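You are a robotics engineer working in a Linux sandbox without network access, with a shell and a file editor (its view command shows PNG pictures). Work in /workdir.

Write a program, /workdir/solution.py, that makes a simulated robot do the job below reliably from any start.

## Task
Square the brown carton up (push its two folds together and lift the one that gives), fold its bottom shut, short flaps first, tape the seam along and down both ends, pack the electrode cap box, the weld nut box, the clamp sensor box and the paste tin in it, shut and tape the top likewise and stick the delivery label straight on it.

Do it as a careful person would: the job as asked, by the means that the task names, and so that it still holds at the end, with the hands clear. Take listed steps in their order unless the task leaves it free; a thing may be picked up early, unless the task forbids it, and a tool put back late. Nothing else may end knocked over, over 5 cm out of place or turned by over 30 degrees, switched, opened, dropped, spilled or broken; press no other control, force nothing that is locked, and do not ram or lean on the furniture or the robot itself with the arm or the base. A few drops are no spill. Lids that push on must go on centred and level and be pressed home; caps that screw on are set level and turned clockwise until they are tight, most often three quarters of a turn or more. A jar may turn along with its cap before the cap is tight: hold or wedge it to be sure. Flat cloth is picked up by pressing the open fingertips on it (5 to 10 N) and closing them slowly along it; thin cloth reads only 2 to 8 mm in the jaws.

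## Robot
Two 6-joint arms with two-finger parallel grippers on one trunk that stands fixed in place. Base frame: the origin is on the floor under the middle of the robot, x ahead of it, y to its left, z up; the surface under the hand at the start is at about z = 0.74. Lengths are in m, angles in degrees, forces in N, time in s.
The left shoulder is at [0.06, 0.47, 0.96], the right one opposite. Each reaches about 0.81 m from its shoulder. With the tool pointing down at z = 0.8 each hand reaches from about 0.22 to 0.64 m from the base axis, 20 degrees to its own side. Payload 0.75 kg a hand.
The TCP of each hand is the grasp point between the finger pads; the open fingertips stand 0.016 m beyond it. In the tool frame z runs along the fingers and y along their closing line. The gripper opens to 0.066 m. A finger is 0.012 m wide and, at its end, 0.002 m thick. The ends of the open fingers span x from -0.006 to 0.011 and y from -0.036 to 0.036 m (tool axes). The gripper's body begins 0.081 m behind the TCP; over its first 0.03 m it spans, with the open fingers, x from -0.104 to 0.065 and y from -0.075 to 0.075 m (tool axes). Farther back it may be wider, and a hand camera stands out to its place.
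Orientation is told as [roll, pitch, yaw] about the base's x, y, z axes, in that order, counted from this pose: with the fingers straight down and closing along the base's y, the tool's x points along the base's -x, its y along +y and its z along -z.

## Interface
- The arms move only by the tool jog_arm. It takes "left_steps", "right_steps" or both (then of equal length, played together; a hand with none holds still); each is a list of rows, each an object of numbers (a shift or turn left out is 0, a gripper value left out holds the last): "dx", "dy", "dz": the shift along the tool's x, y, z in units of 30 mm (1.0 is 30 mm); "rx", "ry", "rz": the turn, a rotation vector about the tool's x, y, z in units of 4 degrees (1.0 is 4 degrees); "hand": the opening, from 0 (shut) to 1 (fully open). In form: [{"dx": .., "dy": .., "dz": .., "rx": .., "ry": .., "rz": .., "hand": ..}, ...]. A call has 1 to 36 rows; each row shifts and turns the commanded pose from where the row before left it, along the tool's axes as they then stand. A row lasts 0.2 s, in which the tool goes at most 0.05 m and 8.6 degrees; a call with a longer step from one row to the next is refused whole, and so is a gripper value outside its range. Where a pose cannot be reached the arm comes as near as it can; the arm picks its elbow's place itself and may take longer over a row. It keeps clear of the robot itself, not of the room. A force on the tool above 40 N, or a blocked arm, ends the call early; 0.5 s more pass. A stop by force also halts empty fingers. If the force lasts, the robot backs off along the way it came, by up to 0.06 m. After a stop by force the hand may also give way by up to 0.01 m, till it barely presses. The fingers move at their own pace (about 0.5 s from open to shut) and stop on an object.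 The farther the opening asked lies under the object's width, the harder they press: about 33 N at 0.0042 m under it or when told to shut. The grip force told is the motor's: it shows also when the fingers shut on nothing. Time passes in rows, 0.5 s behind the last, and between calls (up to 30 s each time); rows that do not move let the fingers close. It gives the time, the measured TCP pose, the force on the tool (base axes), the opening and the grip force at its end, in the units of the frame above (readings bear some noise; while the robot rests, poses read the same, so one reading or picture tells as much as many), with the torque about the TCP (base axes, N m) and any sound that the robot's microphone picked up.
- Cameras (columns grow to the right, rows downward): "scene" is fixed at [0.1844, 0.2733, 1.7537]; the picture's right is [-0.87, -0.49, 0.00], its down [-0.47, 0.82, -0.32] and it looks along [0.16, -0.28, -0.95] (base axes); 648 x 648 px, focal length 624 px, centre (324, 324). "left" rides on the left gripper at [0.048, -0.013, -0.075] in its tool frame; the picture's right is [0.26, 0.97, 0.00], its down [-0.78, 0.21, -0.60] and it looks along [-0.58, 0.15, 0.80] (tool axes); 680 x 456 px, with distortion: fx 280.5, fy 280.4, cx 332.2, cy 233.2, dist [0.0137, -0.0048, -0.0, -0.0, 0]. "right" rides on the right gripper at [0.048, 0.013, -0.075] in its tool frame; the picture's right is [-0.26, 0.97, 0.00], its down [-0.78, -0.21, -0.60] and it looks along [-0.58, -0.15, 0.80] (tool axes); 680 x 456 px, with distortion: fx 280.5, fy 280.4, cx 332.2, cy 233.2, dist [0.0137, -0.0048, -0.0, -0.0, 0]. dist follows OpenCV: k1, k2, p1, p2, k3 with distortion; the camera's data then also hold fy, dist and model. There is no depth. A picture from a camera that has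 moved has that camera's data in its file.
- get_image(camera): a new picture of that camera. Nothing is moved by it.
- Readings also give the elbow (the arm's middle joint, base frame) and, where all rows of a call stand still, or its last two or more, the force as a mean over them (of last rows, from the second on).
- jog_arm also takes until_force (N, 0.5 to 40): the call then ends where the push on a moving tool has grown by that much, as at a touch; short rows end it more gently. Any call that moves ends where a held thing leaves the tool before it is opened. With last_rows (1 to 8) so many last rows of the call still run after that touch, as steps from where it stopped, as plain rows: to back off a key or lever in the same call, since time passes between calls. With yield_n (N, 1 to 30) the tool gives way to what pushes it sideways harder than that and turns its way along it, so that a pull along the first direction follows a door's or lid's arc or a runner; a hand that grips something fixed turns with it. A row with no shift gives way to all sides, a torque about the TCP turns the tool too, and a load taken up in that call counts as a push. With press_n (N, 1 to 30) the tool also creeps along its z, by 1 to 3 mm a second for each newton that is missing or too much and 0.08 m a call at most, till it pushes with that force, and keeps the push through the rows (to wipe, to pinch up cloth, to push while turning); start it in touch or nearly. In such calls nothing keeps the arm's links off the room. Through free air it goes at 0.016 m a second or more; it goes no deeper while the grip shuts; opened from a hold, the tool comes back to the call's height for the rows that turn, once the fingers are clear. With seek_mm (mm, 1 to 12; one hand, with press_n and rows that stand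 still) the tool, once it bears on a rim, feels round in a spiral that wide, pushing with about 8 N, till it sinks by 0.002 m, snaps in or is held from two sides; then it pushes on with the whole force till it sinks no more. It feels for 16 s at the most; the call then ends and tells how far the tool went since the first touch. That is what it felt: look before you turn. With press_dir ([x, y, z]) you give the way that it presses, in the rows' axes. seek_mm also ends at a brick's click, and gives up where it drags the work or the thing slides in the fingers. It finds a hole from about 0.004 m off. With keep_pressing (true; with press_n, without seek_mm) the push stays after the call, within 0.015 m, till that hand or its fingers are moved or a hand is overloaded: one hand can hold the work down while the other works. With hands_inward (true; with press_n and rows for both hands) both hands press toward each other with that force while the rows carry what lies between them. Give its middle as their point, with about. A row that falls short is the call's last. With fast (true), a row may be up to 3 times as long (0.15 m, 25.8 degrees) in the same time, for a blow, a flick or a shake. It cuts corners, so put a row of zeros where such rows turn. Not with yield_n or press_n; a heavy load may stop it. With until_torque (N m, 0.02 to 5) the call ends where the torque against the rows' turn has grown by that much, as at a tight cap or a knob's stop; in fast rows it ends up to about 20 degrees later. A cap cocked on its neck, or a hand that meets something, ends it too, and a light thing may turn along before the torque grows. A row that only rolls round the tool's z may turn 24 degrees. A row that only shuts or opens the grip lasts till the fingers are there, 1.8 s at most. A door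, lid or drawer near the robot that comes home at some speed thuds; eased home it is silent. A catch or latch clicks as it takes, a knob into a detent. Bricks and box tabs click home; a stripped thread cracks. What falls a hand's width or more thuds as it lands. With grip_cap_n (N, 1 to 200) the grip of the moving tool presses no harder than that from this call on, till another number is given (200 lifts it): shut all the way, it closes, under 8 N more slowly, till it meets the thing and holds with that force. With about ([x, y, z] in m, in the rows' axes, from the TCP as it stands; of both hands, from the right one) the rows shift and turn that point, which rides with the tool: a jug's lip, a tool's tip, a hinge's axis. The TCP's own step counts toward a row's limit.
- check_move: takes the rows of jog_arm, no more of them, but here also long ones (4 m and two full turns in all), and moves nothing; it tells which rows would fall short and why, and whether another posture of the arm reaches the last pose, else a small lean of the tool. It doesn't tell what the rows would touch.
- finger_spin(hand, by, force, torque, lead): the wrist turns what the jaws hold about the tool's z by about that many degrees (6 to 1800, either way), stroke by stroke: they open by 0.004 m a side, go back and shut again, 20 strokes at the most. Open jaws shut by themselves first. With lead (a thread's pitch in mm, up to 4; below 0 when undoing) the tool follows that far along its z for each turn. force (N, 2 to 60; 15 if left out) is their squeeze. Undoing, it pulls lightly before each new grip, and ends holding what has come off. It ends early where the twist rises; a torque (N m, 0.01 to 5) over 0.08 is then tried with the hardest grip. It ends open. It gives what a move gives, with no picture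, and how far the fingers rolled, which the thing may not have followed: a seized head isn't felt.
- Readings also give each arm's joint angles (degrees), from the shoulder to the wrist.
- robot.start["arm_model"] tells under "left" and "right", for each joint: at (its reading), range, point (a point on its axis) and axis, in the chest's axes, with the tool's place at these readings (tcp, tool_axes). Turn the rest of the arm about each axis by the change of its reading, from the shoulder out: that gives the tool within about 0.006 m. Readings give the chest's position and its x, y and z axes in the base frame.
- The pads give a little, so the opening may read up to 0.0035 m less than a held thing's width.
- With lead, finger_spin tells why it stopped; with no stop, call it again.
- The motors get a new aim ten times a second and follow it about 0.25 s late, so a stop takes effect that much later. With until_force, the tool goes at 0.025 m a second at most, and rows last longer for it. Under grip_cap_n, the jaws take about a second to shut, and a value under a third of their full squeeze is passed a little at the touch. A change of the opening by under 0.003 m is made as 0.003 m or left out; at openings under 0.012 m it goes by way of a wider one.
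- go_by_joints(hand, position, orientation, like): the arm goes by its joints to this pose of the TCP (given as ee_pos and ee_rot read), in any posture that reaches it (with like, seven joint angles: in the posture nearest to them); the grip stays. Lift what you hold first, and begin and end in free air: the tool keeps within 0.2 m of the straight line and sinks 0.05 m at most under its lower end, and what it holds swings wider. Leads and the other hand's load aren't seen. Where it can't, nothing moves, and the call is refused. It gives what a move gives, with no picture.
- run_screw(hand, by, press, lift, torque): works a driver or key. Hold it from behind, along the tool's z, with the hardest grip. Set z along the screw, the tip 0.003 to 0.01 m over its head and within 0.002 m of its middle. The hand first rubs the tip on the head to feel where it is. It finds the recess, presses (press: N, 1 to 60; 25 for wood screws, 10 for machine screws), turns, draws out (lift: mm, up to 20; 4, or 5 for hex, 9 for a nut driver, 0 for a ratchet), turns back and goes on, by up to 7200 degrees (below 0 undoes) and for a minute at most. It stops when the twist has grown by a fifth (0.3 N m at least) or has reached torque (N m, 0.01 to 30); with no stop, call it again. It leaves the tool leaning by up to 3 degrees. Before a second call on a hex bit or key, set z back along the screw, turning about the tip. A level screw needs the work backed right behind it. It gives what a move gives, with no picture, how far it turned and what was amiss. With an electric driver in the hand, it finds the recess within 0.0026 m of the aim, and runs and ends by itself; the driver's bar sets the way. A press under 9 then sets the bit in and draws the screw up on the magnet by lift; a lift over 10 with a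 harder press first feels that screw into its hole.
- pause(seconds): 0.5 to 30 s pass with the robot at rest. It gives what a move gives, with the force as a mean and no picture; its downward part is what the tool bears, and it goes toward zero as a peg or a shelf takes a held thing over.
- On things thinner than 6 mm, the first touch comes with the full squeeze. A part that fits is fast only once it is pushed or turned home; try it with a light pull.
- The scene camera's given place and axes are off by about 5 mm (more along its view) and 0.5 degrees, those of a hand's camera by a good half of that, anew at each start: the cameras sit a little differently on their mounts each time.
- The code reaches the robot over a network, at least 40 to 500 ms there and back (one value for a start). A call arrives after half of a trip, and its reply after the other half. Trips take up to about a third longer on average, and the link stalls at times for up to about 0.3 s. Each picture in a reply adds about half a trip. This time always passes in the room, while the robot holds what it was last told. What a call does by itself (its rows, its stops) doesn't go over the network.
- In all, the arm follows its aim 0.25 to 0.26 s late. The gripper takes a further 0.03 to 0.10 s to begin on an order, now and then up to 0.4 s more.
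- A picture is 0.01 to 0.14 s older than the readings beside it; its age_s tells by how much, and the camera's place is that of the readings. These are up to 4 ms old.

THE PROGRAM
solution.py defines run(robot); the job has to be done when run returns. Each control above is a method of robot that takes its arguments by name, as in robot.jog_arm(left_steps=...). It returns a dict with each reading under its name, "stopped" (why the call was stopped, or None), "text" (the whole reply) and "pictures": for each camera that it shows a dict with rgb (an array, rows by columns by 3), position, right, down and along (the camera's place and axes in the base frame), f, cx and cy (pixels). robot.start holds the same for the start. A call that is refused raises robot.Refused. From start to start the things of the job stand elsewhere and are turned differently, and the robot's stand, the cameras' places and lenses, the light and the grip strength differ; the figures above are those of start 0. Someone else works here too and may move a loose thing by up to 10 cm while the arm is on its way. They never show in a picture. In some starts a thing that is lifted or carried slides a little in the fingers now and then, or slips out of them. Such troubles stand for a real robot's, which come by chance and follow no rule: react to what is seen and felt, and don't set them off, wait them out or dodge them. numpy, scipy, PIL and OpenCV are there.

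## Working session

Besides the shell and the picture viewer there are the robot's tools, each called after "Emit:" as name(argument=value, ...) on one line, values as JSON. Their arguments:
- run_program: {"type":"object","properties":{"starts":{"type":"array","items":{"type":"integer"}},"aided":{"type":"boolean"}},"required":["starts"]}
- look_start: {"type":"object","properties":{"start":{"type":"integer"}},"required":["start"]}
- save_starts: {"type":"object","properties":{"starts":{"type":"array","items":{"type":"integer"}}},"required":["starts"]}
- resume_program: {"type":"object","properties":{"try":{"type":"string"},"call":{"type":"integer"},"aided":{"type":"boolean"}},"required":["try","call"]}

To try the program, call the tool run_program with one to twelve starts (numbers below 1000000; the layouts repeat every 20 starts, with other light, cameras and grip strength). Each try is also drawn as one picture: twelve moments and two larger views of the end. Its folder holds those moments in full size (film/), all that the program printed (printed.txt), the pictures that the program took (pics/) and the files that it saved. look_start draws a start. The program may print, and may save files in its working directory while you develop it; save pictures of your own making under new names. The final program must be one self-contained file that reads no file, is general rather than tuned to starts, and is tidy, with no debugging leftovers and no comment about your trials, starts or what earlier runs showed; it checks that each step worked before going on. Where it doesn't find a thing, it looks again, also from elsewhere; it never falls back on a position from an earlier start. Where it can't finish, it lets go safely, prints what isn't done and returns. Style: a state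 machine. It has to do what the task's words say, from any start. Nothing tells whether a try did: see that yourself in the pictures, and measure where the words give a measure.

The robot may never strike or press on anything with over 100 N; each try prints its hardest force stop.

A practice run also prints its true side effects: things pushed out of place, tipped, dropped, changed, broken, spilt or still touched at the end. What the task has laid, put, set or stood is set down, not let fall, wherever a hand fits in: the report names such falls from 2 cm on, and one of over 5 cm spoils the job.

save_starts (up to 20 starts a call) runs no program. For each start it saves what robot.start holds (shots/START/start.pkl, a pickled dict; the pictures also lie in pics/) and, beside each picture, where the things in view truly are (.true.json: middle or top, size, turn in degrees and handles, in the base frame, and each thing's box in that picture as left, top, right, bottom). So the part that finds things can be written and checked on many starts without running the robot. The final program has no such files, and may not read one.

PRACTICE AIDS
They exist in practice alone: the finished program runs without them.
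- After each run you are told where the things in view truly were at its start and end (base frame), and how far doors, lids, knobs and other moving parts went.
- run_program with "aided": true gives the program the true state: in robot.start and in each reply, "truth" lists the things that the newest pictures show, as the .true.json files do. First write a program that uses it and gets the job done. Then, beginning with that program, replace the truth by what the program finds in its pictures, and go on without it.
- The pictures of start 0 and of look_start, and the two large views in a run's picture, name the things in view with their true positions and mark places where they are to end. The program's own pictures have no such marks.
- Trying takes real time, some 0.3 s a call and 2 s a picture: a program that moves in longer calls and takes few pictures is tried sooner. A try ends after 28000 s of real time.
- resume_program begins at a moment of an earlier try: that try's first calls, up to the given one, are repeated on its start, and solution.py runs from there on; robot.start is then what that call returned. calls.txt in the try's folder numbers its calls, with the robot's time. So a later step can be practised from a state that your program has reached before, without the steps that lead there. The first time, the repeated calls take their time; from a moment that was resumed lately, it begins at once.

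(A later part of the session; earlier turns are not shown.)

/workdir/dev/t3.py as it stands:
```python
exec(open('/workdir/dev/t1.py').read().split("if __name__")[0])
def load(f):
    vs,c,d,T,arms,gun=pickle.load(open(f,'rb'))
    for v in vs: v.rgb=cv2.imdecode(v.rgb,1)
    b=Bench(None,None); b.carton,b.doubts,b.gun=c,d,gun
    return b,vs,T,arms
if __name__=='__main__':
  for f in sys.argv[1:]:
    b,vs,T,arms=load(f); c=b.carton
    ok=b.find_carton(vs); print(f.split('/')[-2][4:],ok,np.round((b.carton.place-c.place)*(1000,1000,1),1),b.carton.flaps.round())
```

Emit:
run_program(starts=[0,9,13,14,6,11,12,2,16,17,18,19], aided=true)

```text
start 0: the program ran to its end; ended at 830 s after 378 calls; force stops 0; side effects: none; picture: runs/112_start0/film.png
truly, at the start (base frame, m): brown carton middle [0.385, -0.082, 0.742], turned -104.0 degrees; electrode cap box middle [0.302, 0.171, 0.754], turned 52.0 degrees; brown carton inside top [0.342, -0.071, 0.828], turned -104.0 degrees; weld nut box middle [0.308, 0.353, 0.759], turned 37.0 degrees; clamp sensor box middle [0.39, 0.128, 0.757], turned 82.0 degrees; paste tin middle [0.551, 0.081, 0.758], turned -179.0 degrees; delivery label middle [0.517, 0.269, 0.815], turned -55.0 degrees; label feeder middle [0.538, 0.284, 0.777], turned -55.0 degrees; brown carton left bottom flap middle [0.307, -0.025, 0.749], turned to 0.0 degrees (shut 90.0, open 0.0); brown carton front bottom flap middle [0.294, -0.058, 0.742], turned to 0.0 degrees (shut 90.0, open 0.0); brown carton left wall middle [0.394, -0.048, 0.749], turned to 2.0 degrees (shut 90.0, open 0.0); brown carton back bottom flap middle [0.252, -0.223, 0.752], turned to 0.0 degrees (shut 90.0, open 0.0); brown carton back wall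 middle [0.343, -0.246, 0.752], turned to 178.0 degrees (shut 90.0, open 0.0); brown carton left top flap middle [0.481, -0.07, 0.749], turned to 0.0 degrees (shut 90.0, open 0.0); brown carton front top flap middle [0.476, -0.105, 0.742], turned to 0.0 degrees (shut 90.0, open 0.0); brown carton back top flap middle [0.434, -0.27, 0.752], turned to 0.0 degrees (shut 90.0, open 0.0)
truly, at the end (base frame, m): brown carton middle [0.281, -0.188, 0.876], turned -87.0 degrees; electrode cap box middle [0.302, 0.171, 0.754], turned 52.0 degrees; brown carton inside top [0.367, -0.183, 0.921], turned -87.0 degrees; weld nut box middle [0.308, 0.353, 0.759], turned 37.0 degrees; clamp sensor box middle [0.396, 0.322, 0.757], turned -150.0 degrees; paste tin middle [0.233, 0.242, 0.758], turned 61.0 degrees; delivery label middle [0.517, 0.269, 0.815], turned -55.0 degrees; brown carton right wall middle [0.374, -0.305, 0.876], turned to 89.8 degrees (shut 90.0, open 0.0)
truly, parts that move: brown carton left bottom flap turns from 90 (shut) to 0 (open) degrees: 0 at the start, 0 to 95.2 on the way, 87.6 at the end; brown carton front bottom flap turns from 90 (shut) to 0 (open) degrees: 0 at the start, 0 to 90.3 on the way, 52.2 at the end; brown carton left wall turns from 90 (shut) to 0 (open) degrees: 2 at the start, 2 to 133.9 on the way, 89.7 at the end; brown carton back bottom flap turns from 90 (shut) to 0 (open) degrees: 0 at the start, -1.3 to 90.3 on the way, 52.1 at the end; brown carton back wall turns from 90 (shut) to 0 (open) degrees: 178 at the start, 46.1 to 178 on the way, 90.2 at the end; brown carton left top flap turns from 90 (shut) to 0 (open) degrees: 0 at the start, 0 to 0 on the way, 0 at the end; brown carton front top flap turns from 90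 (shut) to 0 (open) degrees: 0 at the start, -2.5 to 1.3 on the way, -0.3 at the end; brown carton back top flap turns from 90 (shut) to 0 (open) degrees: 0 at the start, 0 to 3.6 on the way, 1.3 at the end

start 9: the program ran to its end; ended at 765 s after 366 calls; force stops 0; side effects: none; picture: runs/112_start9/film.png
truly, at the start (base frame, m): brown carton middle [0.385, -0.203, 0.742], turned -92.0 degrees; electrode cap box middle [0.274, 0.037, 0.754], turned -26.0 degrees; brown carton inside top [0.341, -0.202, 0.828], turned -92.0 degrees; weld nut box middle [0.239, 0.182, 0.759], turned -127.0 degrees; clamp sensor box middle [0.401, 0.079, 0.757], turned -89.0 degrees; paste tin middle [0.406, 0.241, 0.758], turned 11.0 degrees; delivery label middle [0.552, 0.03, 0.815], turned -75.0 degrees; brown carton left wall middle [0.387, -0.168, 0.749], turned to 2.0 degrees (shut 90.0, open 0.0); brown carton left bottom flap middle [0.297, -0.165, 0.749], turned to 0.0 degrees (shut 90.0, open 0.0); brown carton front bottom flap middle [0.292, -0.2, 0.742], turned to 0.0 degrees (shut 90.0, open 0.0); brown carton left top flap middle [0.476, -0.171, 0.749], turned to 0.0 degrees (shut 90.0, open 0.0); brown carton front top flap middle [0.479, -0.206, 0.742], turned to 0.0 degrees (shut 90.0, open 0.0); brown carton back wall middle [0.38, -0.373, 0.752], turned to 178.0 degrees (shut 90.0, open 0.0); brown carton back bottom flap middle [0.286, -0.37, 0.752], turned to 0.0 degrees (shut 90.0, open 0.0); brown carton back top flap middle [0.474, -0.376, 0.752], turned to 0.0 degrees (shut 90.0, open 0.0); label feeder middle [0.577, 0.037, 0.777], turned -75.0 degrees
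truly, at the end (base frame, m): brown carton middle [0.293, -0.19, 0.876], turned -84.0 degrees; electrode cap box middle [0.274, 0.037, 0.754], turned -26.0 degrees; brown carton inside top [0.38, -0.181, 0.921], turned -84.0 degrees; weld nut box middle [0.239, 0.182, 0.759], turned -127.0 degrees; clamp sensor box middle [0.323, 0.161, 0.757], turned -120.0 degrees; paste tin middle [0.406, 0.241, 0.758], turned 11.0 degrees; delivery label middle [0.552, 0.03, 0.815], turned -75.0 degrees; red tape gun middle [0.44, -0.601, 0.769], turned -6.0 degrees
truly, parts that move: brown carton left wall turns from 90 (shut) to 0 (open) degrees: 2 at the start, 2 to 134.1 on the way, 88.9 at the end; brown carton left bottom flap turns from 90 (shut) to 0 (open) degrees: 0 at the start, 0 to 95.1 on the way, 88.2 at the end; brown carton front bottom flap turns from 90 (shut) to 0 (open) degrees: 0 at the start, 0 to 90.3 on the way, 52.6 at the end; brown carton left top flap turns from 90 (shut) to 0 (open) degrees: 0 at the start, 0 to 0 on the way, 0 at the end; brown carton front top flap turns from 90 (shut) to 0 (open) degrees: 0 at the start, -2.9 to 5.4 on the way, -0.5 at the end; brown carton back wall turns from 90 (shut) to 0 (open) degrees: 178 at the start, 45.9 to 178 on the way, 91.1 at the end; brown carton back bottom flap turns from 90 (shut) to 0 (open) degrees: 0 at the start, 0 to 90.3 on the way, 55.4 at the end; brown carton back top flap turns from 90 (shut) to 0 (open) degrees: 0 at the start, -1.9 to 2 on the way, 1.4 at the end

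start 13: the program ran to its end; ended at 522 s after 266 calls; force stops 0; side effects: none; picture: runs/112_start13/film.png
truly, at the start (base frame, m): electrode cap box middle [0.307, 0.05, 0.754], turned 8.0 degrees; brown carton inside top [0.27, -0.136, 0.828], turned -74.0 degrees; weld nut box middle [0.282, 0.168, 0.759], turned 39.0 degrees; clamp sensor box middle [0.429, 0.094, 0.757], turned -162.0 degrees; paste tin middle [0.392, 0.299, 0.758], turned 145.0 degrees; delivery label middle [0.56, 0.185, 0.815], turned -104.0 degrees; brown carton left wall middle [0.303, -0.09, 0.749], turned to 2.0 degrees (shut 90.0, open 0.0); brown carton left top flap middle [0.39, -0.065, 0.749], turned to 0.0 degrees (shut 90.0, open 0.0); brown carton front top flap middle [0.403, -0.098, 0.742], turned to 0.0 degrees (shut 90.0, open 0.0); brown carton left bottom flap middle [0.217, -0.115, 0.749], turned to 0.0 degrees (shut 90.0, open 0.0); brown carton front bottom flap middle [0.223, -0.149, 0.742], turned to 0.0 degrees (shut 90.0, open 0.0); brown carton back wall middle [0.36, -0.287, 0.752], turned to 178.0 degrees (shut 90.0, open 0.0); brown carton back top flap middle [0.45, -0.261, 0.752], turned to 0.0 degrees (shut 90.0, open 0.0); brown carton back bottom flap middle [0.27, -0.313, 0.752], turned to 0.0 degrees (shut 90.0, open 0.0); label feeder middle [0.585, 0.179, 0.777], turned -104.0 degrees
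truly, at the end (base frame, m): brown carton middle [0.313, -0.068, 0.742], turned -66.0 degrees; electrode cap box middle [0.282, 0.242, 0.754], turned 0.0 degrees; brown carton inside top [0.272, -0.087, 0.829], turned -66.0 degrees; weld nut box middle [0.357, 0.16, 0.759], turned 0.0 degrees; clamp sensor box middle [0.281, 0.32, 0.757], turned 0.0 degrees; paste tin middle [0.392, 0.299, 0.758], turned 145.0 degrees; delivery label middle [0.56, 0.185, 0.815], turned -104.0 degrees; red tape gun middle [0.391, -0.535, 0.769], turned 16.0 degrees
truly, parts that move: brown carton left wall turns from 90 (shut) to 0 (open) degrees: 2 at the start, 2 to 18 on the way, 3 at the end; brown carton left top flap turns from 90 (shut) to 0 (open) degrees: 0 at the start, 0 to 0 on the way, 0 at the end; brown carton front top flap turns from 90 (shut) to 0 (open) degrees: 0 at the start, 0 to 0.4 on the way, 0.3 at the end; brown carton left bottom flap turns from 90 (shut) to 0 (open) degrees: 0 at the start, 0 to 3.3 on the way, 0.4 at the end; brown carton front bottom flap turns from 90 (shut) to 0 (open) degrees: 0 at the start, -1 to 0.3 on the way, -0.1 at the end; brown carton back wall turns from 90 (shut) to 0 (open) degrees: 178 at the start, 161.9 to 178 on the way, 177 at the end; brown carton back top flap turns from 90 (shut) to 0 (open) degrees: 0 at the start, 0 to 0.2 on the way, 0.2 at the end; brown carton back bottom flap turns from 90 (shut) to 0 (open) degrees: 0 at the start, 0 to 0.1 on the way, 0.1 at the end

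start 14: the program ran to its end; ended at 1502 s after 590 calls; force stops 0; side effects: none; picture: runs/112_start14/film.png
truly, at the start (base frame, m): brown carton middle [0.382, -0.259, 0.742], turned -84.0 degrees; electrode cap box middle [0.293, -0.007, 0.754], turned -59.0 degrees; brown carton inside top [0.338, -0.263, 0.828], turned -84.0 degrees; weld nut box middle [0.306, 0.103, 0.759], turned -30.0 degrees; clamp sensor box middle [0.399, -0.06, 0.757], turned 122.0 degrees; paste tin middle [0.404, 0.131, 0.758], turned 112.0 degrees; delivery label middle [0.523, 0.133, 0.815], turned -83.0 degrees; brown carton left wall middle [0.379, -0.224, 0.749], turned to 2.0 degrees (shut 90.0, open 0.0); brown carton left top flap middle [0.468, -0.215, 0.749], turned to 0.0 degrees (shut 90.0, open 0.0); brown carton front top flap middle [0.475, -0.249, 0.742], turned to 0.0 degrees (shut 90.0, open 0.0); brown carton left bottom flap middle [0.289, -0.233, 0.749], turned to 0.0 degrees (shut 90.0, open 0.0); brown carton front bottom flap middle [0.289, -0.268, 0.742], turned to 0.0 degrees (shut 90.0, open 0.0); brown carton back wall middle [0.399, -0.428, 0.752], turned to 178.0 degrees (shut 90.0, open 0.0); label feeder middle [0.549, 0.137, 0.777], turned -83.0 degrees; brown carton back top flap middle [0.493, -0.418, 0.752], turned to 0.0 degrees (shut 90.0, open 0.0); brown carton back bottom flap middle [0.306, -0.437, 0.752], turned to 0.0 degrees (shut 90.0, open 0.0)
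truly, at the end (base frame, m): brown carton middle [0.467, -0.176, 0.792], turned -75.0 degrees; delivery label middle [0.344, -0.211, 0.845], turned -165.0 degrees; red tape gun middle [0.415, -0.664, 0.769], turned 2.0 degrees
truly, parts that move: brown carton left wall turns from 90 (shut) to 0 (open) degrees: 2 at the start, 2 to 135 on the way, 89.7 at the end; brown carton left top flap turns from 90 (shut) to 0 (open) degrees: 0 at the start, 0 to 94.9 on the way, 89.8 at the end; brown carton front top flap turns from 90 (shut) to 0 (open) degrees: 0 at the start, -1.2 to 90.3 on the way, 90 at the end; brown carton left bottom flap turns from 90 (shut) to 0 (open) degrees: 0 at the start, 0 to 96.6 on the way, 89.7 at the end; brown carton front bottom flap turns from 90 (shut) to 0 (open) degrees: 0 at the start, 0 to 90.3 on the way, 90 at the end; brown carton back wall turns from 90 (shut) to 0 (open) degrees: 178 at the start, 45 to 178 on the way, 90.3 at the end; brown carton back top flap turns from 90 (shut) to 0 (open) degrees: 0 at the start, -3.2 to 90.3 on the way, 90 at the end; brown carton back bottom flap turns from 90 (shut) to 0 (open) degrees: 0 at the start, 0 to 90.3 on the way, 90 at the end

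start 6: the program ran to its end; ended at 1508 s after 704 calls; force stops 0; side effects: none; picture: runs/112_start6/film.png
truly, at the start (base frame, m): brown carton middle [0.359, -0.142, 0.742], turned -101.0 degrees; electrode cap box middle [0.257, 0.066, 0.754], turned -17.0 degrees; brown carton inside top [0.316, -0.133, 0.828], turned -101.0 degrees; weld nut box middle [0.326, 0.215, 0.759], turned 121.0 degrees; clamp sensor box middle [0.407, 0.067, 0.757], turned 77.0 degrees; paste tin middle [0.394, 0.308, 0.758], turned 78.0 degrees; delivery label middle [0.512, 0.096, 0.815], turned -108.0 degrees; brown carton left bottom flap middle [0.278, -0.09, 0.749], turned to 0.0 degrees (shut 90.0, open 0.0); brown carton front bottom flap middle [0.267, -0.124, 0.742], turned to 0.0 degrees (shut 90.0, open 0.0); brown carton left wall middle [0.366, -0.107, 0.749], turned to 2.0 degrees (shut 90.0, open 0.0); label feeder middle [0.537, 0.088, 0.777], turned -108.0 degrees; brown carton back bottom flap middle [0.235, -0.291, 0.752], turned to 0.0 degrees (shut 90.0, open 0.0); brown carton left top flap middle [0.454, -0.125, 0.749], turned to 0.0 degrees (shut 90.0, open 0.0); brown carton back wall middle [0.327, -0.309, 0.752], turned to 178.0 degrees (shut 90.0, open 0.0); brown carton front top flap middle [0.452, -0.16, 0.742], turned to 0.0 degrees (shut 90.0, open 0.0); brown carton back top flap middle [0.419, -0.327, 0.752], turned to 0.0 degrees (shut 90.0, open 0.0)
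truly, at the end (base frame, m): brown carton middle [0.466, -0.174, 0.792], turned -77.0 degrees; delivery label middle [0.342, -0.204, 0.845], turned -167.0 degrees; red tape gun middle [0.382, -0.511, 0.769], turned 9.0 degrees
truly, parts that move: brown carton left bottom flap turns from 90 (shut) to 0 (open) degrees: 0 at the start, 0 to 95.9 on the way, 89.7 at the end; brown carton front bottom flap turns from 90 (shut) to 0 (open) degrees: 0 at the start, 0 to 90.3 on the way, 90 at the end; brown carton left wall turns from 90 (shut) to 0 (open) degrees: 2 at the start, 2 to 133.4 on the way, 88.5 at the end; brown carton back bottom flap turns from 90 (shut) to 0 (open) degrees: 0 at the start, -1.4 to 90.3 on the way, 90 at the end; brown carton left top flap turns from 90 (shut) to 0 (open) degrees: 0 at the start, 0 to 94.7 on the way, 89.9 at the end; brown carton back wall turns from 90 (shut) to 0 (open) degrees: 178 at the start, 46.6 to 178 on the way, 91.5 at the end; brown carton front top flap turns from 90 (shut) to 0 (open) degrees: 0 at the start, -1.8 to 90.3 on the way, 90 at the end; brown carton back top flap turns from 90 (shut) to 0 (open) degrees: 0 at the start, -0.8 to 90.3 on the way, 90.1 at the end

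start 11: the program ran to its end; ended at 764 s after 358 calls; force stops 0; side effects: none; picture: runs/112_start11/film.png
truly, at the start (base frame, m): brown carton middle [0.351, -0.153, 0.742], turned -99.0 degrees; electrode cap box middle [0.249, 0.063, 0.754], turned -1.0 degrees; brown carton inside top [0.307, -0.146, 0.828], turned -99.0 degrees; weld nut box middle [0.237, 0.143, 0.759], turned 21.0 degrees; clamp sensor box middle [0.391, 0.113, 0.757], turned 60.0 degrees; paste tin middle [0.281, 0.288, 0.758], turned -52.0 degrees; delivery label middle [0.539, 0.081, 0.815], turned -82.0 degrees; brown carton left wall middle [0.357, -0.119, 0.749], turned to 2.0 degrees (shut 90.0, open 0.0); brown carton left bottom flap middle [0.268, -0.104, 0.749], turned to 0.0 degrees (shut 90.0, open 0.0); brown carton front bottom flap middle [0.259, -0.138, 0.742], turned to 0.0 degrees (shut 90.0, open 0.0); brown carton left top flap middle [0.446, -0.133, 0.749], turned to 0.0 degrees (shut 90.0, open 0.0); brown carton front top flap middle [0.444, -0.169, 0.742], turned to 0.0 degrees (shut 90.0, open 0.0); brown carton back wall middle [0.323, -0.321, 0.752], turned to 178.0 degrees (shut 90.0, open 0.0); brown carton back bottom flap middle [0.231, -0.305, 0.752], turned to 0.0 degrees (shut 90.0, open 0.0); brown carton back top flap middle [0.416, -0.336, 0.752], turned to 0.0 degrees (shut 90.0, open 0.0); leaflet middle [0.606, -0.225, 0.873], turned -89.0 degrees
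truly, at the end (base frame, m): brown carton middle [0.295, -0.192, 0.876], turned -85.0 degrees; electrode cap box middle [0.249, 0.063, 0.754], turned -1.0 degrees; brown carton inside top [0.381, -0.185, 0.921], turned -85.0 degrees; weld nut box middle [0.237, 0.143, 0.759], turned 21.0 degrees; clamp sensor box middle [0.359, 0.2, 0.757], turned 0.0 degrees; paste tin middle [0.281, 0.288, 0.758], turned -52.0 degrees; delivery label middle [0.539, 0.081, 0.815], turned -82.0 degrees; red tape gun middle [0.431, -0.553, 0.769], turned 3.0 degrees; brown carton right wall middle [0.391, -0.307, 0.876], turned to 89.3 degrees (shut 90.0, open 0.0)
truly, parts that move: brown carton left wall turns from 90 (shut) to 0 (open) degrees: 2 at the start, 2 to 133.3 on the way, 88.9 at the end; brown carton left bottom flap turns from 90 (shut) to 0 (open) degrees: 0 at the start, 0 to 95.5 on the way, 88.3 at the end; brown carton front bottom flap turns from 90 (shut) to 0 (open) degrees: 0 at the start, 0 to 90.3 on the way, 52.7 at the end; brown carton left top flap turns from 90 (shut) to 0 (open) degrees: 0 at the start, 0 to 0 on the way, -0 at the end; brown carton front top flap turns from 90 (shut) to 0 (open) degrees: 0 at the start, -2.5 to 3.2 on the way, -0.9 at the end; brown carton back wall turns from 90 (shut) to 0 (open) degrees: 178 at the start, 46.7 to 178 on the way, 91.1 at the end; brown carton back bottom flap turns from 90 (shut) to 0 (open) degrees: 0 at the start, 0 to 90.3 on the way, 54.4 at the end; brown carton back top flap turns from 90 (shut) to 0 (open) degrees: 0 at the start, 0 to 3.1 on the way, 1.4 at the end

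start 12: the program ran to its end; ended at 1430 s after 666 calls; force stops 0; side effects: none; picture: runs/112_start12/film.png
truly, at the start (base frame, m): brown carton middle [0.402, -0.218, 0.742], turned -92.0 degrees; electrode cap box middle [0.409, -0.033, 0.754], turned -128.0 degrees; brown carton inside top [0.357, -0.217, 0.828], turned -92.0 degrees; weld nut box middle [0.495, 0.184, 0.759], turned -4.0 degrees; clamp sensor box middle [0.275, 0.072, 0.757], turned -5.0 degrees; paste tin middle [0.325, 0.145, 0.758], turned -176.0 degrees; delivery label middle [0.519, 0.019, 0.815], turned -100.0 degrees; brown carton back top flap middle [0.491, -0.391, 0.752], turned to 0.0 degrees (shut 90.0, open 0.0); brown carton back wall middle [0.397, -0.388, 0.752], turned to 178.0 degrees (shut 90.0, open 0.0); brown carton back bottom flap middle [0.304, -0.386, 0.752], turned to 0.0 degrees (shut 90.0, open 0.0); brown carton front top flap middle [0.496, -0.221, 0.742], turned to 0.0 degrees (shut 90.0, open 0.0); brown carton left top flap middle [0.493, -0.186, 0.749], turned to 0.0 degrees (shut 90.0, open 0.0); label feeder middle [0.545, 0.014, 0.777], turned -100.0 degrees; brown carton left wall middle [0.403, -0.183, 0.749], turned to 2.0 degrees (shut 90.0, open 0.0); leaflet middle [0.711, -0.312, 0.873], turned -97.0 degrees; brown carton front bottom flap middle [0.308, -0.216, 0.742], turned to 0.0 degrees (shut 90.0, open 0.0)
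truly, at the end (base frame, m): delivery label middle [0.347, -0.178, 0.845], turned -164.0 degrees
truly, parts that move: brown carton back top flap turns from 90 (shut) to 0 (open) degrees: 0 at the start, -2.3 to 90.3 on the way, 90.1 at the end; brown carton back wall turns from 90 (shut) to 0 (open) degrees: 178 at the start, 46.2 to 178 on the way, 92.2 at the end; brown carton back bottom flap turns from 90 (shut) to 0 (open) degrees: 0 at the start, -1.4 to 90.3 on the way, 90 at the end; brown carton front top flap turns from 90 (shut) to 0 (open) degrees: 0 at the start, -2.1 to 90.3 on the way, 90.1 at the end; brown carton left top flap turns from 90 (shut) to 0 (open) degrees: 0 at the start, 0 to 95.1 on the way, 89.9 at the end; brown carton left wall turns from 90 (shut) to 0 (open) degrees: 2 at the start, 2 to 133.8 on the way, 87.8 at the end; brown carton front bottom flap turns from 90 (shut) to 0 (open) degrees: 0 at the start, 0 to 90.3 on the way, 90 at the end; brown carton left bottom flap turns from 90 (shut) to 0 (open) degrees: 0 at the start, 0 to 95.4 on the way, 89.7 at the end

start 2: the program ran to its end; ended at 1098 s after 546 calls; force stops 0; side effects: none; picture: runs/112_start2/film.png
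truly, at the start (base frame, m): brown carton middle [0.331, -0.177, 0.742], turned -93.0 degrees; electrode cap box middle [0.298, 0.134, 0.754], turned -10.0 degrees; brown carton inside top [0.287, -0.175, 0.828], turned -93.0 degrees; weld nut box middle [0.321, -0.009, 0.759], turned 0.0 degrees; clamp sensor box middle [0.426, 0.026, 0.757], turned -85.0 degrees; paste tin middle [0.398, 0.235, 0.758], turned -150.0 degrees; delivery label middle [0.599, 0.028, 0.815], turned -77.0 degrees; brown carton left wall middle [0.333, -0.142, 0.749], turned to 2.0 degrees (shut 90.0, open 0.0); brown carton left top flap middle [0.423, -0.147, 0.749], turned to 0.0 degrees (shut 90.0, open 0.0); brown carton front top flap middle [0.425, -0.183, 0.742], turned to 0.0 degrees (shut 90.0, open 0.0); brown carton left bottom flap middle [0.244, -0.137, 0.749], turned to 0.0 degrees (shut 90.0, open 0.0); brown carton front bottom flap middle [0.238, -0.172, 0.742], turned to 0.0 degrees (shut 90.0, open 0.0); brown carton back wall middle [0.322, -0.347, 0.752], turned to 178.0 degrees (shut 90.0, open 0.0); brown carton back top flap middle [0.416, -0.352, 0.752], turned to 0.0 degrees (shut 90.0, open 0.0); brown carton back bottom flap middle [0.228, -0.342, 0.752], turned to 0.0 degrees (shut 90.0, open 0.0); label feeder middle [0.624, 0.034, 0.777], turned -77.0 degrees
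truly, at the end (base frame, m): brown carton middle [0.461, -0.159, 0.792], turned -74.0 degrees; electrode cap box middle [0.433, -0.233, 0.761], turned -76.0 degrees; weld nut box middle [0.405, -0.127, 0.766], turned -74.0 degrees; delivery label middle [0.599, 0.028, 0.815], turned -77.0 degrees; red tape gun middle [0.406, -0.786, 0.767], turned -4.0 degrees
truly, parts that move: brown carton left wall turns from 90 (shut) to 0 (open) degrees: 2 at the start, 2 to 134 on the way, 87.8 at the end; brown carton left top flap turns from 90 (shut) to 0 (open) degrees: 0 at the start, 0 to 95.5 on the way, 89 at the end; brown carton front top flap turns from 90 (shut) to 0 (open) degrees: 0 at the start, -1.8 to 90.3 on the way, 56.5 at the end; brown carton left bottom flap turns from 90 (shut) to 0 (open) degrees: 0 at the start, 0 to 95.5 on the way, 89.7 at the end; brown carton front bottom flap turns from 90 (shut) to 0 (open) degrees: 0 at the start, 0 to 90.3 on the way, 90 at the end; brown carton back wall turns from 90 (shut) to 0 (open) degrees: 178 at the start, 46 to 178 on the way, 92.2 at the end; brown carton back top flap turns from 90 (shut) to 0 (open) degrees: 0 at the start, -2.2 to 90.3 on the way, 57.7 at the end; brown carton back bottom flap turns from 90 (shut) to 0 (open) degrees: 0 at the start, -1.4 to 90.3 on the way, 90 at the end

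start 16: the program ran to its end; ended at 796 s after 360 calls; force stops 0; side effects: spares sensor on the floor; picture: runs/112_start16/film.png
truly, at the start (base frame, m): brown carton middle [0.435, -0.115, 0.742], turned -90.0 degrees; electrode cap box middle [0.378, 0.264, 0.754], turned -141.0 degrees; brown carton inside top [0.39, -0.115, 0.828], turned -90.0 degrees; weld nut box middle [0.355, 0.16, 0.759], turned 4.0 degrees; clamp sensor box middle [0.478, 0.042, 0.757], turned 0.0 degrees; paste tin middle [0.506, 0.219, 0.758], turned -153.0 degrees; delivery label middle [0.6, 0.125, 0.815], turned -90.0 degrees; brown carton left bottom flap middle [0.345, -0.08, 0.749], turned to 0.0 degrees (shut 90.0, open 0.0); brown carton front bottom flap middle [0.341, -0.115, 0.742], turned to 0.0 degrees (shut 90.0, open 0.0); brown carton left wall middle [0.435, -0.08, 0.749], turned to 2.0 degrees (shut 90.0, open 0.0); brown carton back bottom flap middle [0.341, -0.285, 0.752], turned to 0.0 degrees (shut 90.0, open 0.0); brown carton back wall middle [0.435, -0.285, 0.752], turned to 178.0 degrees (shut 90.0, open 0.0); brown carton left top flap middle [0.525, -0.08, 0.749], turned to 0.0 degrees (shut 90.0, open 0.0); brown carton front top flap middle [0.529, -0.115, 0.742], turned to 0.0 degrees (shut 90.0, open 0.0); brown carton back top flap middle [0.529, -0.285, 0.752], turned to 0.0 degrees (shut 90.0, open 0.0)
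truly, at the end (base frame, m): brown carton middle [0.29, -0.193, 0.876], turned -86.0 degrees; electrode cap box middle [0.378, 0.264, 0.754], turned -141.0 degrees; brown carton inside top [0.377, -0.188, 0.921], turned -86.0 degrees; weld nut box middle [0.28, 0.16, 0.759], turned 0.0 degrees; paste tin middle [0.506, 0.219, 0.758], turned -153.0 degrees; delivery label middle [0.6, 0.125, 0.815], turned -90.0 degrees; brown carton right wall middle [0.385, -0.31, 0.876], turned to 89.3 degrees (shut 90.0, open 0.0)
truly, parts that move: brown carton left bottom flap turns from 90 (shut) to 0 (open) degrees: 0 at the start, 0 to 95.2 on the way, 88.1 at the end; brown carton front bottom flap turns from 90 (shut) to 0 (open) degrees: 0 at the start, 0 to 90.3 on the way, 53.1 at the end; brown carton left wall turns from 90 (shut) to 0 (open) degrees: 2 at the start, 2 to 134.3 on the way, 89.1 at the end; brown carton back bottom flap turns from 90 (shut) to 0 (open) degrees: 0 at the start, 0 to 90.3 on the way, 59.3 at the end; brown carton back wall turns from 90 (shut) to 0 (open) degrees: 178 at the start, 45.7 to 178 on the way, 90.9 at the end; brown carton left top flap turns from 90 (shut) to 0 (open) degrees: 0 at the start, 0 to 0 on the way, 0 at the end; brown carton front top flap turns from 90 (shut) to 0 (open) degrees: 0 at the start, -2.4 to 8.3 on the way, -0.5 at the end; brown carton back top flap turns from 90 (shut) to 0 (open) degrees: 0 at the start, -1.2 to 2.5 on the way, 1.2 at the end

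start 17: the program ran to its end; ended at 402 s after 217 calls; force stops 2, the hardest at 40 N; side effects: none; picture: runs/112_start17/film.png
truly, at the start (base frame, m): electrode cap box middle [0.258, 0.098, 0.754], turned 6.0 degrees; brown carton inside top [0.25, -0.075, 0.828], turned -82.0 degrees; weld nut box middle [0.287, 0.274, 0.759], turned 175.0 degrees; clamp sensor box middle [0.422, 0.157, 0.757], turned -178.0 degrees; paste tin middle [0.39, 0.275, 0.758], turned 35.0 degrees; delivery label middle [0.555, 0.176, 0.815], turned -110.0 degrees; label feeder middle [0.579, 0.167, 0.777], turned -110.0 degrees; brown carton left top flap middle [0.378, -0.02, 0.749], turned to 0.0 degrees (shut 90.0, open 0.0); brown carton left wall middle [0.289, -0.033, 0.749], turned to 2.0 degrees (shut 90.0, open 0.0); brown carton front top flap middle [0.387, -0.054, 0.742], turned to 0.0 degrees (shut 90.0, open 0.0); brown carton left bottom flap middle [0.2, -0.046, 0.749], turned to 0.0 degrees (shut 90.0, open 0.0); brown carton front bottom flap middle [0.201, -0.082, 0.742], turned to 0.0 degrees (shut 90.0, open 0.0); brown carton back top flap middle [0.411, -0.223, 0.752], turned to 0.0 degrees (shut 90.0, open 0.0); brown carton back wall middle [0.318, -0.236, 0.752], turned to 178.0 degrees (shut 90.0, open 0.0); brown carton back bottom flap middle [0.226, -0.25, 0.752], turned to 0.0 degrees (shut 90.0, open 0.0); red tape gun middle [0.37, -0.437, 0.769], turned 20.0 degrees
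truly, at the end (base frame, m): brown carton middle [0.299, -0.044, 0.742], turned -82.0 degrees; electrode cap box middle [0.277, 0.361, 0.754], turned 0.0 degrees; brown carton inside top [0.255, -0.05, 0.828], turned -82.0 degrees; weld nut box middle [0.287, 0.274, 0.759], turned 175.0 degrees; clamp sensor box middle [0.422, 0.157, 0.757], turned -178.0 degrees; paste tin middle [0.39, 0.275, 0.758], turned 35.0 degrees; delivery label middle [0.555, 0.176, 0.815], turned -110.0 degrees; red tape gun middle [0.369, -0.434, 0.769], turned 20.0 degrees
truly, parts that move: brown carton left top flap turns from 90 (shut) to 0 (open) degrees: 0 at the start, 0 to 0.4 on the way, 0.3 at the end; brown carton left wall turns from 90 (shut) to 0 (open) degrees: 2 at the start, 2 to 2.2 on the way, 2 at the end; brown carton front top flap turns from 90 (shut) to 0 (open) degrees: 0 at the start, -0.1 to 0.1 on the way, 0.1 at the end; brown carton left bottom flap turns from 90 (shut) to 0 (open) degrees: 0 at the start, -0.7 to 0.1 on the way, -0.2 at the end; brown carton front bottom flap turns from 90 (shut) to 0 (open) degrees: 0 at the start, 0 to 1 on the way, 0.6 at the end; brown carton back top flap turns from 90 (shut) to 0 (open) degrees: 0 at the start, 0 to 0.5 on the way, 0.4 at the end; brown carton back wall turns from 90 (shut) to 0 (open) degrees: 178 at the start, 177.8 to 178 on the way, 178 at the end; brown carton back bottom flap turns from 90 (shut) to 0 (open) degrees: 0 at the start, -0.4 to 3.9 on the way, 0.4 at the end

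start 18: the program ran to its end; ended at 767 s after 346 calls; force stops 0; side effects: none; picture: runs/112_start18/film.png
truly, at the start (base frame, m): brown carton middle [0.352, -0.162, 0.742], turned -76.0 degrees; electrode cap box middle [0.294, 0.062, 0.754], turned 75.0 degrees; brown carton inside top [0.308, -0.173, 0.828], turned -76.0 degrees; weld nut box middle [0.509, 0.236, 0.759], turned 89.0 degrees; clamp sensor box middle [0.399, 0.203, 0.757], turned -66.0 degrees; paste tin middle [0.295, 0.308, 0.758], turned 145.0 degrees; delivery label middle [0.513, 0.118, 0.815], turned -96.0 degrees; brown carton left wall middle [0.343, -0.128, 0.749], turned to 2.0 degrees (shut 90.0, open 0.0); brown carton left top flap middle [0.43, -0.106, 0.749], turned to 0.0 degrees (shut 90.0, open 0.0); brown carton front top flap middle [0.442, -0.139, 0.742], turned to 0.0 degrees (shut 90.0, open 0.0); brown carton left bottom flap middle [0.256, -0.151, 0.749], turned to 0.0 degrees (shut 90.0, open 0.0); brown carton front bottom flap middle [0.261, -0.186, 0.742], turned to 0.0 degrees (shut 90.0, open 0.0); brown carton back wall middle [0.394, -0.327, 0.752], turned to 178.0 degrees (shut 90.0, open 0.0); label feeder middle [0.539, 0.115, 0.777], turned -96.0 degrees; brown carton back top flap middle [0.485, -0.303, 0.752], turned to 0.0 degrees (shut 90.0, open 0.0); brown carton back bottom flap middle [0.303, -0.35, 0.752], turned to 0.0 degrees (shut 90.0, open 0.0)
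truly, at the end (base frame, m): brown carton middle [0.273, -0.215, 0.876], turned -79.0 degrees; electrode cap box middle [0.282, 0.203, 0.754], turned 0.0 degrees; brown carton inside top [0.359, -0.199, 0.921], turned -79.0 degrees; weld nut box middle [0.509, 0.236, 0.759], turned 89.0 degrees; clamp sensor box middle [0.399, 0.203, 0.757], turned -66.0 degrees; paste tin middle [0.295, 0.308, 0.758], turned 145.0 degrees; delivery label middle [0.513, 0.118, 0.815], turned -96.0 degrees; brown carton right wall middle [0.382, -0.318, 0.876], turned to 89.9 degrees (shut 90.0, open 0.0); red tape gun middle [0.427, -0.515, 0.769], turned 7.0 degrees; brown carton right bottom flap middle [0.373, -0.276, 0.925], turned to 87.5 degrees (shut 90.0, open 0.0)
truly, parts that move: brown carton left wall turns from 90 (shut) to 0 (open) degrees: 2 at the start, 2 to 132.5 on the way, 88.6 at the end; brown carton left top flap turns from 90 (shut) to 0 (open) degrees: 0 at the start, 0 to 0 on the way, 0 at the end; brown carton front top flap turns from 90 (shut) to 0 (open) degrees: 0 at the start, -2.9 to 1.5 on the way, -0.5 at the end; brown carton left bottom flap turns from 90 (shut) to 0 (open) degrees: 0 at the start, 0 to 94.9 on the way, 88.4 at the end; brown carton front bottom flap turns from 90 (shut) to 0 (open) degrees: 0 at the start, 0 to 90.3 on the way, 52.7 at the end; brown carton back wall turns from 90 (shut) to 0 (open) degrees: 178 at the start, 47.5 to 178 on the way, 91.4 at the end; brown carton back top flap turns from 90 (shut) to 0 (open) degrees: 0 at the start, 0 to 2.5 on the way, 1.3 at the end; brown carton back bottom flap turns from 90 (shut) to 0 (open) degrees: 0 at the start, -1.4 to 90.3 on the way, 52.6 at the end

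start 19: the program ran to its end; ended at 1257 s after 583 calls; force stops 4, the hardest at 47 N; side effects: none; picture: runs/112_start19/film.png
truly, at the start (base frame, m): brown carton middle [0.347, -0.16, 0.742], turned -65.0 degrees; electrode cap box middle [0.28, 0.045, 0.754], turned 0.0 degrees; brown carton inside top [0.307, -0.179, 0.828], turned -65.0 degrees; weld nut box middle [0.268, 0.162, 0.759], turned 14.0 degrees; clamp sensor box middle [0.426, 0.054, 0.757], turned -13.0 degrees; paste tin middle [0.327, 0.31, 0.758], turned 33.0 degrees; delivery label middle [0.46, 0.214, 0.815], turned -73.0 degrees; brown carton left wall middle [0.332, -0.128, 0.749], turned to 2.0 degrees (shut 90.0, open 0.0); brown carton left top flap middle [0.414, -0.09, 0.749], turned to 0.0 degrees (shut 90.0, open 0.0); brown carton front top flap middle [0.432, -0.12, 0.742], turned to 0.0 degrees (shut 90.0, open 0.0); label feeder middle [0.485, 0.221, 0.777], turned -73.0 degrees; brown carton left bottom flap middle [0.251, -0.166, 0.749], turned to 0.0 degrees (shut 90.0, open 0.0); brown carton front bottom flap middle [0.262, -0.199, 0.742], turned to 0.0 degrees (shut 90.0, open 0.0); brown carton back wall middle [0.42, -0.313, 0.752], turned to 178.0 degrees (shut 90.0, open 0.0); brown carton back top flap middle [0.504, -0.273, 0.752], turned to 0.0 degrees (shut 90.0, open 0.0); brown carton back bottom flap middle [0.335, -0.353, 0.752], turned to 0.0 degrees (shut 90.0, open 0.0)
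truly, at the end (base frame, m): brown carton middle [0.477, -0.168, 0.792], turned -73.0 degrees; electrode cap box middle [0.404, 0.364, 0.754], turned -90.0 degrees; brown carton inside top [0.394, -0.194, 0.748], turned -73.0 degrees; weld nut box middle [0.268, 0.162, 0.759], turned 14.0 degrees; clamp sensor box middle [0.26, 0.046, 0.757], turned -180.0 degrees; paste tin middle [0.327, 0.31, 0.758], turned 33.0 degrees; delivery label middle [0.46, 0.214, 0.815], turned -73.0 degrees; red tape gun middle [0.373, -0.553, 0.769], turned -2.0 degrees
truly, parts that move: brown carton left wall turns from 90 (shut) to 0 (open) degrees: 2 at the start, 2 to 134.5 on the way, 88 at the end; brown carton left top flap turns from 90 (shut) to 0 (open) degrees: 0 at the start, 0 to 0 on the way, -0 at the end; brown carton front top flap turns from 90 (shut) to 0 (open) degrees: 0 at the start, -3.1 to 0.9 on the way, -1 at the end; brown carton left bottom flap turns from 90 (shut) to 0 (open) degrees: 0 at the start, 0 to 95.1 on the way, 89.7 at the end; brown carton front bottom flap turns from 90 (shut) to 0 (open) degrees: 0 at the start, 0 to 90.3 on the way, 89.9 at the end; brown carton back wall turns from 90 (shut) to 0 (open) degrees: 178 at the start, 45.5 to 178 on the way, 92 at the end; brown carton back top flap turns from 90 (shut) to 0 (open) degrees: 0 at the start, -0.6 to 9 on the way, 6.1 at the end; brown carton back bottom flap turns from 90 (shut) to 0 (open) degrees: 0 at the start, 0 to 90.3 on the way, 89.9 at the end
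```

```bash
cd /workdir; cat dev/lg.sh; for s in 0 9 11 16 18; do echo "--- $s"; grep -v "^   #\|^    #\|NOTE\|grip cap" runs/112_start$s/log.txt | cut -c1-170 | grep -v "^#.*== \(clear\|recover\)" | head -24; done
```

```text
#!/bin/bash
# lg.sh run : failures of each start
for d in /workdir/runs/$1_start*; do echo "--- ${d##*_}"; awk '/== /{st=$NF; c=$1} /FAILED|STOP|NOTE|Traceback|Error|^not done|^done|^[a-z_]+: |slant|letting/{ if ($0 ~ /NOTE/ && $0 ~ /rip|click/ && $0 !~ /thud|short|left the/) next; if ($0 ~ /^[a-z_]+: / && last ~ /FAILED/) {last=$0; next}; print st, substr($0,1,'${2:-150}'); last=$0 }' $d/log.txt | head -${3:-8}; done
--- 0
#0 t0 cpu0 pic0 == survey
#67 t176 cpu18 pic19 == square
   slack 1.2
#92 t225 cpu19 pic30 == square
   slack -1.3
#118 t289 cpu20 pic42 == stand
#133 t323 cpu21 pic49 == fold_short
   STOP #147 t354 stopped in row 7 (left hand): the held thing left the tool; the commanded pose is now the measured one F [0,0,-1] [-1,0,0]
#155 t362 cpu22 pic59 == fold_long
#178 t394 cpu23 pic71 == fetch_gun
#187 t412 cpu23 pic75 == seat_gun
   log find_grip AttributeError("'NoneType' object has no attribute 'p'")
   FAILED #193 the tape gun is not to be seen in the hand ['seat_gun', 'see_grip']
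seat_gun: the tape gun is not to be seen in the hand
#203 t453 cpu24 pic77 == fetch_gun
#212 t468 cpu24 pic81 == seat_gun
   log find_grip AttributeError("'NoneType' object has no attribute 'p'")
   FAILED #218 the tape gun is not to be seen in the hand ['seat_gun', 'see_grip']
seat_gun: the tape gun is not to be seen in the hand
#228 t509 cpu25 pic83 == fetch_gun
#237 t523 cpu25 pic87 == seat_gun
   log find_grip AttributeError("'NoneType' object has no attribute 'p'")
   FAILED #243 the tape gun is not to be seen in the hand ['seat_gun', 'see_grip']
seat_gun: the tape gun is not to be seen in the hand
--- 9
#0 t0 cpu0 pic0 == survey
#63 t159 cpu19 pic21 == square
   slack 14.7
   FAILED #80 the fold does not give ['square']
square: the fold does not give
#84 t195 cpu19 pic27 == square
   slack 1.8
#109 t233 cpu20 pic38 == square
   slack -0.4
#135 t293 cpu21 pic50 == stand
#150 t327 cpu22 pic57 == fold_short
   STOP #164 t357 stopped in row 7 (left hand): the held thing left the tool; the commanded pose is now the measured one F [0,0,0] [1,-1,1]
#172 t364 cpu24 pic67 == fold_long
#195 t395 cpu25 pic79 == fetch_gun
#204 t413 cpu26 pic83 == seat_gun
   log find_grip AttributeError("'NoneType' object has no attribute 'p'")
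   FAILED #210 the tape gun is not to be seen in the hand ['seat_gun', 'see_grip']
seat_gun: the tape gun is not to be seen in the hand
#220 t452 cpu27 pic85 == fetch_gun
#229 t467 cpu27 pic89 == seat_gun
   log find_grip AttributeError("'NoneType' object has no attribute 'p'")
   FAILED #235 the tape gun is not to be seen in the hand ['seat_gun', 'see_grip']
seat_gun: the tape gun is not to be seen in the hand
#245 t506 cpu28 pic91 == fetch_gun
--- 11
#0 t0 cpu0 pic0 == survey
#50 t135 cpu20 pic17 == square
   slack 1.9
#75 t180 cpu21 pic28 == square
   slack 0.5
#102 t244 cpu22 pic40 == stand
#117 t278 cpu23 pic47 == fold_short
   STOP #131 t309 stopped in row 7 (right hand): the held thing left the tool; the commanded pose is now the measured one F [0,1,2] [-3,0,2]
#139 t317 cpu25 pic57 == fold_long
#162 t348 cpu26 pic69 == fetch_gun
#171 t366 cpu26 pic73 == seat_gun
   log find_grip AttributeError("'NoneType' object has no attribute 'p'")
   FAILED #177 the tape gun is not to be seen in the hand ['seat_gun', 'see_grip']
seat_gun: the tape gun is not to be seen in the hand
#187 t409 cpu27 pic75 == fetch_gun
#196 t423 cpu27 pic79 == seat_gun
   log find_grip AttributeError("'NoneType' object has no attribute 'p'")
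   FAILED #207 the tape gun is not to be seen in the hand ['seat_gun', 'see_grip']
seat_gun: the tape gun is not to be seen in the hand
#217 t471 cpu28 pic83 == fetch_gun
#226 t485 cpu28 pic87 == seat_gun
   log find_grip AttributeError("'NoneType' object has no attribute 'p'")
   FAILED #237 the tape gun is not to be seen in the hand ['seat_gun', 'see_grip']
seat_gun: the tape gun is not to be seen in the hand
--- 16
#0 t0 cpu0 pic0 == survey
#79 t201 cpu21 pic23 == square
   slack 1.5
#104 t248 cpu22 pic34 == square
   slack 1.6
#129 t308 cpu23 pic46 == stand
#144 t343 cpu24 pic53 == fold_short
   STOP #158 t373 stopped in row 7 (right hand): the held thing left the tool; the commanded pose is now the measured one F [0,1,2] [-4,-1,0]
#166 t380 cpu25 pic63 == fold_long
#189 t411 cpu26 pic75 == fetch_gun
#198 t429 cpu26 pic79 == seat_gun
   log find_grip AttributeError("'NoneType' object has no attribute 'p'")
   FAILED #204 the tape gun is not to be seen in the hand ['seat_gun', 'see_grip']
seat_gun: the tape gun is not to be seen in the hand
#214 t470 cpu27 pic81 == fetch_gun
#223 t485 cpu27 pic85 == seat_gun
   log find_grip AttributeError("'NoneType' object has no attribute 'p'")
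   FAILED #229 the tape gun is not to be seen in the hand ['seat_gun', 'see_grip']
seat_gun: the tape gun is not to be seen in the hand
#239 t525 cpu27 pic87 == fetch_gun
#248 t540 cpu28 pic91 == seat_gun
   log find_grip AttributeError("'NoneType' object has no attribute 'p'")
   FAILED #254 the tape gun is not to be seen in the hand ['seat_gun', 'see_grip']
seat_gun: the tape gun is not to be seen in the hand
--- 18
#0 t0 cpu0 pic0 == survey
#63 t164 cpu19 pic21 == square
   slack 1.1
#89 t211 cpu20 pic32 == square
   slack 0.4
#115 t273 cpu21 pic44 == stand
#130 t309 cpu23 pic51 == fold_short
   STOP #144 t340 stopped in row 7 (left hand): the held thing left the tool; the commanded pose is now the measured one F [0,1,0] [2,0,-1]
#152 t348 cpu25 pic61 == fold_long
#175 t380 cpu27 pic73 == fetch_gun
#184 t400 cpu27 pic77 == seat_gun
   log find_grip AttributeError("'NoneType' object has no attribute 'p'")
   FAILED #190 the tape gun is not to be seen in the hand ['seat_gun', 'see_grip']
seat_gun: the tape gun is not to be seen in the hand
#200 t441 cpu28 pic79 == fetch_gun
#209 t455 cpu28 pic83 == seat_gun
   log find_grip AttributeError("'NoneType' object has no attribute 'p'")
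   FAILED #215 the tape gun is not to be seen in the hand ['seat_gun', 'see_grip']
seat_gun: the tape gun is not to be seen in the hand
#225 t495 cpu29 pic85 == fetch_gun
#234 t510 cpu29 pic89 == seat_gun
   log find_grip AttributeError("'NoneType' object has no attribute 'p'")
   FAILED #240 the tape gun is not to be seen in the hand ['seat_gun', 'see_grip']
seat_gun: the tape gun is not to be seen in the hand
```

```bash
cd /workdir; dev/lg.sh 112 170 40 | grep -v "not to be seen in the hand\|the held thing left\|AttributeError" | cut -c1-190 | sed -n '1,110p'; sed -n '/def find_grip/,/^    def [a-z_]*(/p' src/60_bench.py; cat dev/pv.py
```

```text
--- start0
withdraw not done: shut and tape the bottom, pack the electrode cap box, pack the weld nut box, pack the clamp sensor box, pack the paste tin, shut and tape the top, stick the lab
--- start11
withdraw not done: shut and tape the bottom, pack the electrode cap box, pack the weld nut box, pack the clamp sensor box, pack the paste tin, shut and tape the top, stick the lab
--- start12
tape    NOTE #273 t605 heard: snap
tape    NOTE #599 t1264 heard: snap
press_label    label slant 0.20024490389046434
withdraw done
--- start13
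clear    FAILED #52 the left hand has missed the weld nut box ['clear', 'move_item', 'take']
square    FAILED #109 the fold does not give ['square']
square    FAILED #134 the fold does not give ['square']
square    FAILED #153 the fold does not give ['square']
square    FAILED #182 the carton has fallen flat again ['square']
square    FAILED #215 the fold does not give ['square']
square    FAILED #240 the fold does not give ['square']
withdraw not done: square the carton up, shut and tape the bottom, pack the electrode cap box, pack the weld nut box, pack the clamp sensor box, pack the paste tin, shut and tape 
--- start14
tape    NOTE #244 t618 heard: snap
tape    NOTE #522 t1300 heard: snap
press_label    label slant 0.12315721038349636
withdraw done
--- start16
clear    NOTE #79 t201 heard: thud
withdraw not done: shut and tape the bottom, pack the electrode cap box, pack the weld nut box, pack the clamp sensor box, pack the paste tin, shut and tape the top, stick the lab
--- start17
square    FAILED #85 the carton has fallen flat again ['square']
square    FAILED #110 the carton has fallen flat again ['square']
square    FAILED #126 the fold does not give ['square']
square    FAILED #146 the fold does not give ['square']
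square    STOP #162 t310 stopped in row 10 (left hand): the force on the tool passed its limit at 40 N (the readings are from after the stop); the commanded pose is now the meas
square    FAILED #162 stopped in row 10 (left hand): the force on the tool passed its limit at 40 N (the readings are from after the stop); the commanded pose is now the measure
square    STOP #189 t342 stopped in row 19 (right hand): the force on the tool passed its limit at 40 N (the readings are from after the stop); the commanded pose is now the mea
square    FAILED #189 stopped in row 19 (right hand): the force on the tool passed its limit at 40 N (the readings are from after the stop); the commanded pose is now the measur
withdraw not done: square the carton up, shut and tape the bottom, pack the electrode cap box, pack the weld nut box, pack the clamp sensor box, pack the paste tin, shut and tape 
--- start18
withdraw not done: shut and tape the bottom, pack the electrode cap box, pack the weld nut box, pack the clamp sensor box, pack the paste tin, shut and tape the top, stick the lab
--- start19
tape    NOTE #361 t771 heard: snap
pack    STOP #420 t906 stopped in row 26 (right hand): the force on the tool passed its limit at 45 N (the readings are from after the stop); the commanded pose is now the mea
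pack    FAILED #420 stopped in row 26 (right hand): the force on the tool passed its limit at 45 N (the readings are from after the stop); the commanded pose is now the measur
pack    FAILED #447 the right hand has missed the clamp sensor box ['pack', 'take']
pack    FAILED #459 the right hand cannot get at its work ['pack', 'take', 'approach_item', 'approach', 'enter', 'enter']
pack    STOP #487 t1048 stopped in row 25 (right hand): the force on the tool passed its limit at 47 N (the readings are from after the stop); the commanded pose is now the me
pack    FAILED #487 stopped in row 25 (right hand): the force on the tool passed its limit at 47 N (the readings are from after the stop); the commanded pose is now the measur
pack    STOP #516 t1116 stopped in row 25 (right hand): the force on the tool passed its limit at 46 N (the readings are from after the stop); the commanded pose is now the me
pack    FAILED #516 stopped in row 25 (right hand): the force on the tool passed its limit at 46 N (the readings are from after the stop); the commanded pose is now the measur
pack    STOP #547 t1186 stopped in row 25 (right hand): the force on the tool passed its limit at 46 N (the readings are from after the stop); the commanded pose is now the me
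pack    FAILED #547 stopped in row 25 (right hand): the force on the tool passed its limit at 46 N (the readings are from after the stop); the commanded pose is now the measur
withdraw not done: pack the electrode cap box, pack the weld nut box, pack the clamp sensor box, pack the paste tin, shut and tape the top, stick the label on straight
--- start2
tape    NOTE #210 t463 heard: snap
recover    NOTE #469 t1006 heard: thud
fetch_gun    FAILED #483 the tape gun is not to be seen ['fetch_gun', 'take_gun', 'look_round']
fetch_gun    FAILED #493 the tape gun is not to be seen ['fetch_gun', 'take_gun', 'look_round']
fetch_gun    FAILED #503 the tape gun is not to be seen ['fetch_gun', 'take_gun', 'look_round']
fetch_gun    FAILED #513 the tape gun is not to be seen ['fetch_gun', 'take_gun', 'look_round']
fetch_gun    FAILED #523 the tape gun is not to be seen ['fetch_gun', 'take_gun', 'look_round']
fetch_gun    FAILED #533 the tape gun is not to be seen ['fetch_gun', 'take_gun', 'look_round']
tidy    FAILED #543 the tape gun is not to be seen ['tidy', 'look_round']
withdraw not done: shut and tape the top, stick the label on straight
--- start6
tape    NOTE #260 t569 heard: snap
tape    NOTE #594 t1262 heard: snap
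press_label    label slant -0.2495784911083092
withdraw done
--- start9
square    FAILED #80 the fold does not give ['square']
withdraw not done: shut and tape the bottom, pack the electrode cap box, pack the weld nut box, pack the clamp sensor box, pack the paste tin, shut and tape the top, stick the lab
    def find_grip(self, views, grip):
        """The right tool's pose in the axes of the gun that it holds, which was `grip`; None if the views do not show it."""
        def shifted(values):
            return grip @ Pose(values[:3], turn(values[3:]))

        def pieces(values):
            return gun_pieces(self.arms.right.pose @ shifted(values).inverse(), True)

        found = [fit(views, "gun", pieces, (0, 0, 0, 0, droop, 0), (0.005, 0.002, 0.003, 1, 5, 1.5), 0.02) for droop in (0, 14, 28, 42)]
        values, shares = max(found, key=lambda option: sum(coverage(view, "gun", pieces(option[0])) for view in views))
        return shifted(values) if shares.max() > 0.6 else None

    def find_label_grip(self, views, grip):
import sys
exec(open('/workdir/dev/t3.py').read().split("if __name__=='__main__':\n  for")[0])
from PIL import Image
ims=[]
for a in sys.argv[1:]:
    f,_,idx=a.partition(':')
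    b,vs,T,arms=load('/workdir/runs/'+f+'.pkl')
    for i in (map(int,idx) if idx else range(len(vs))): ims.append(vs[i].rgb)
M=np.zeros((456*((len(ims)+1)//2),1360,3),np.uint8)
for k,im in enumerate(ims):
    if im.shape[0]>456: im=im[100:556]
    M[k//2*456:k//2*456+456,k%2*680:k%2*680+im.shape[1]]=im
Image.fromarray(M).save('/workdir/v/a.png')
```

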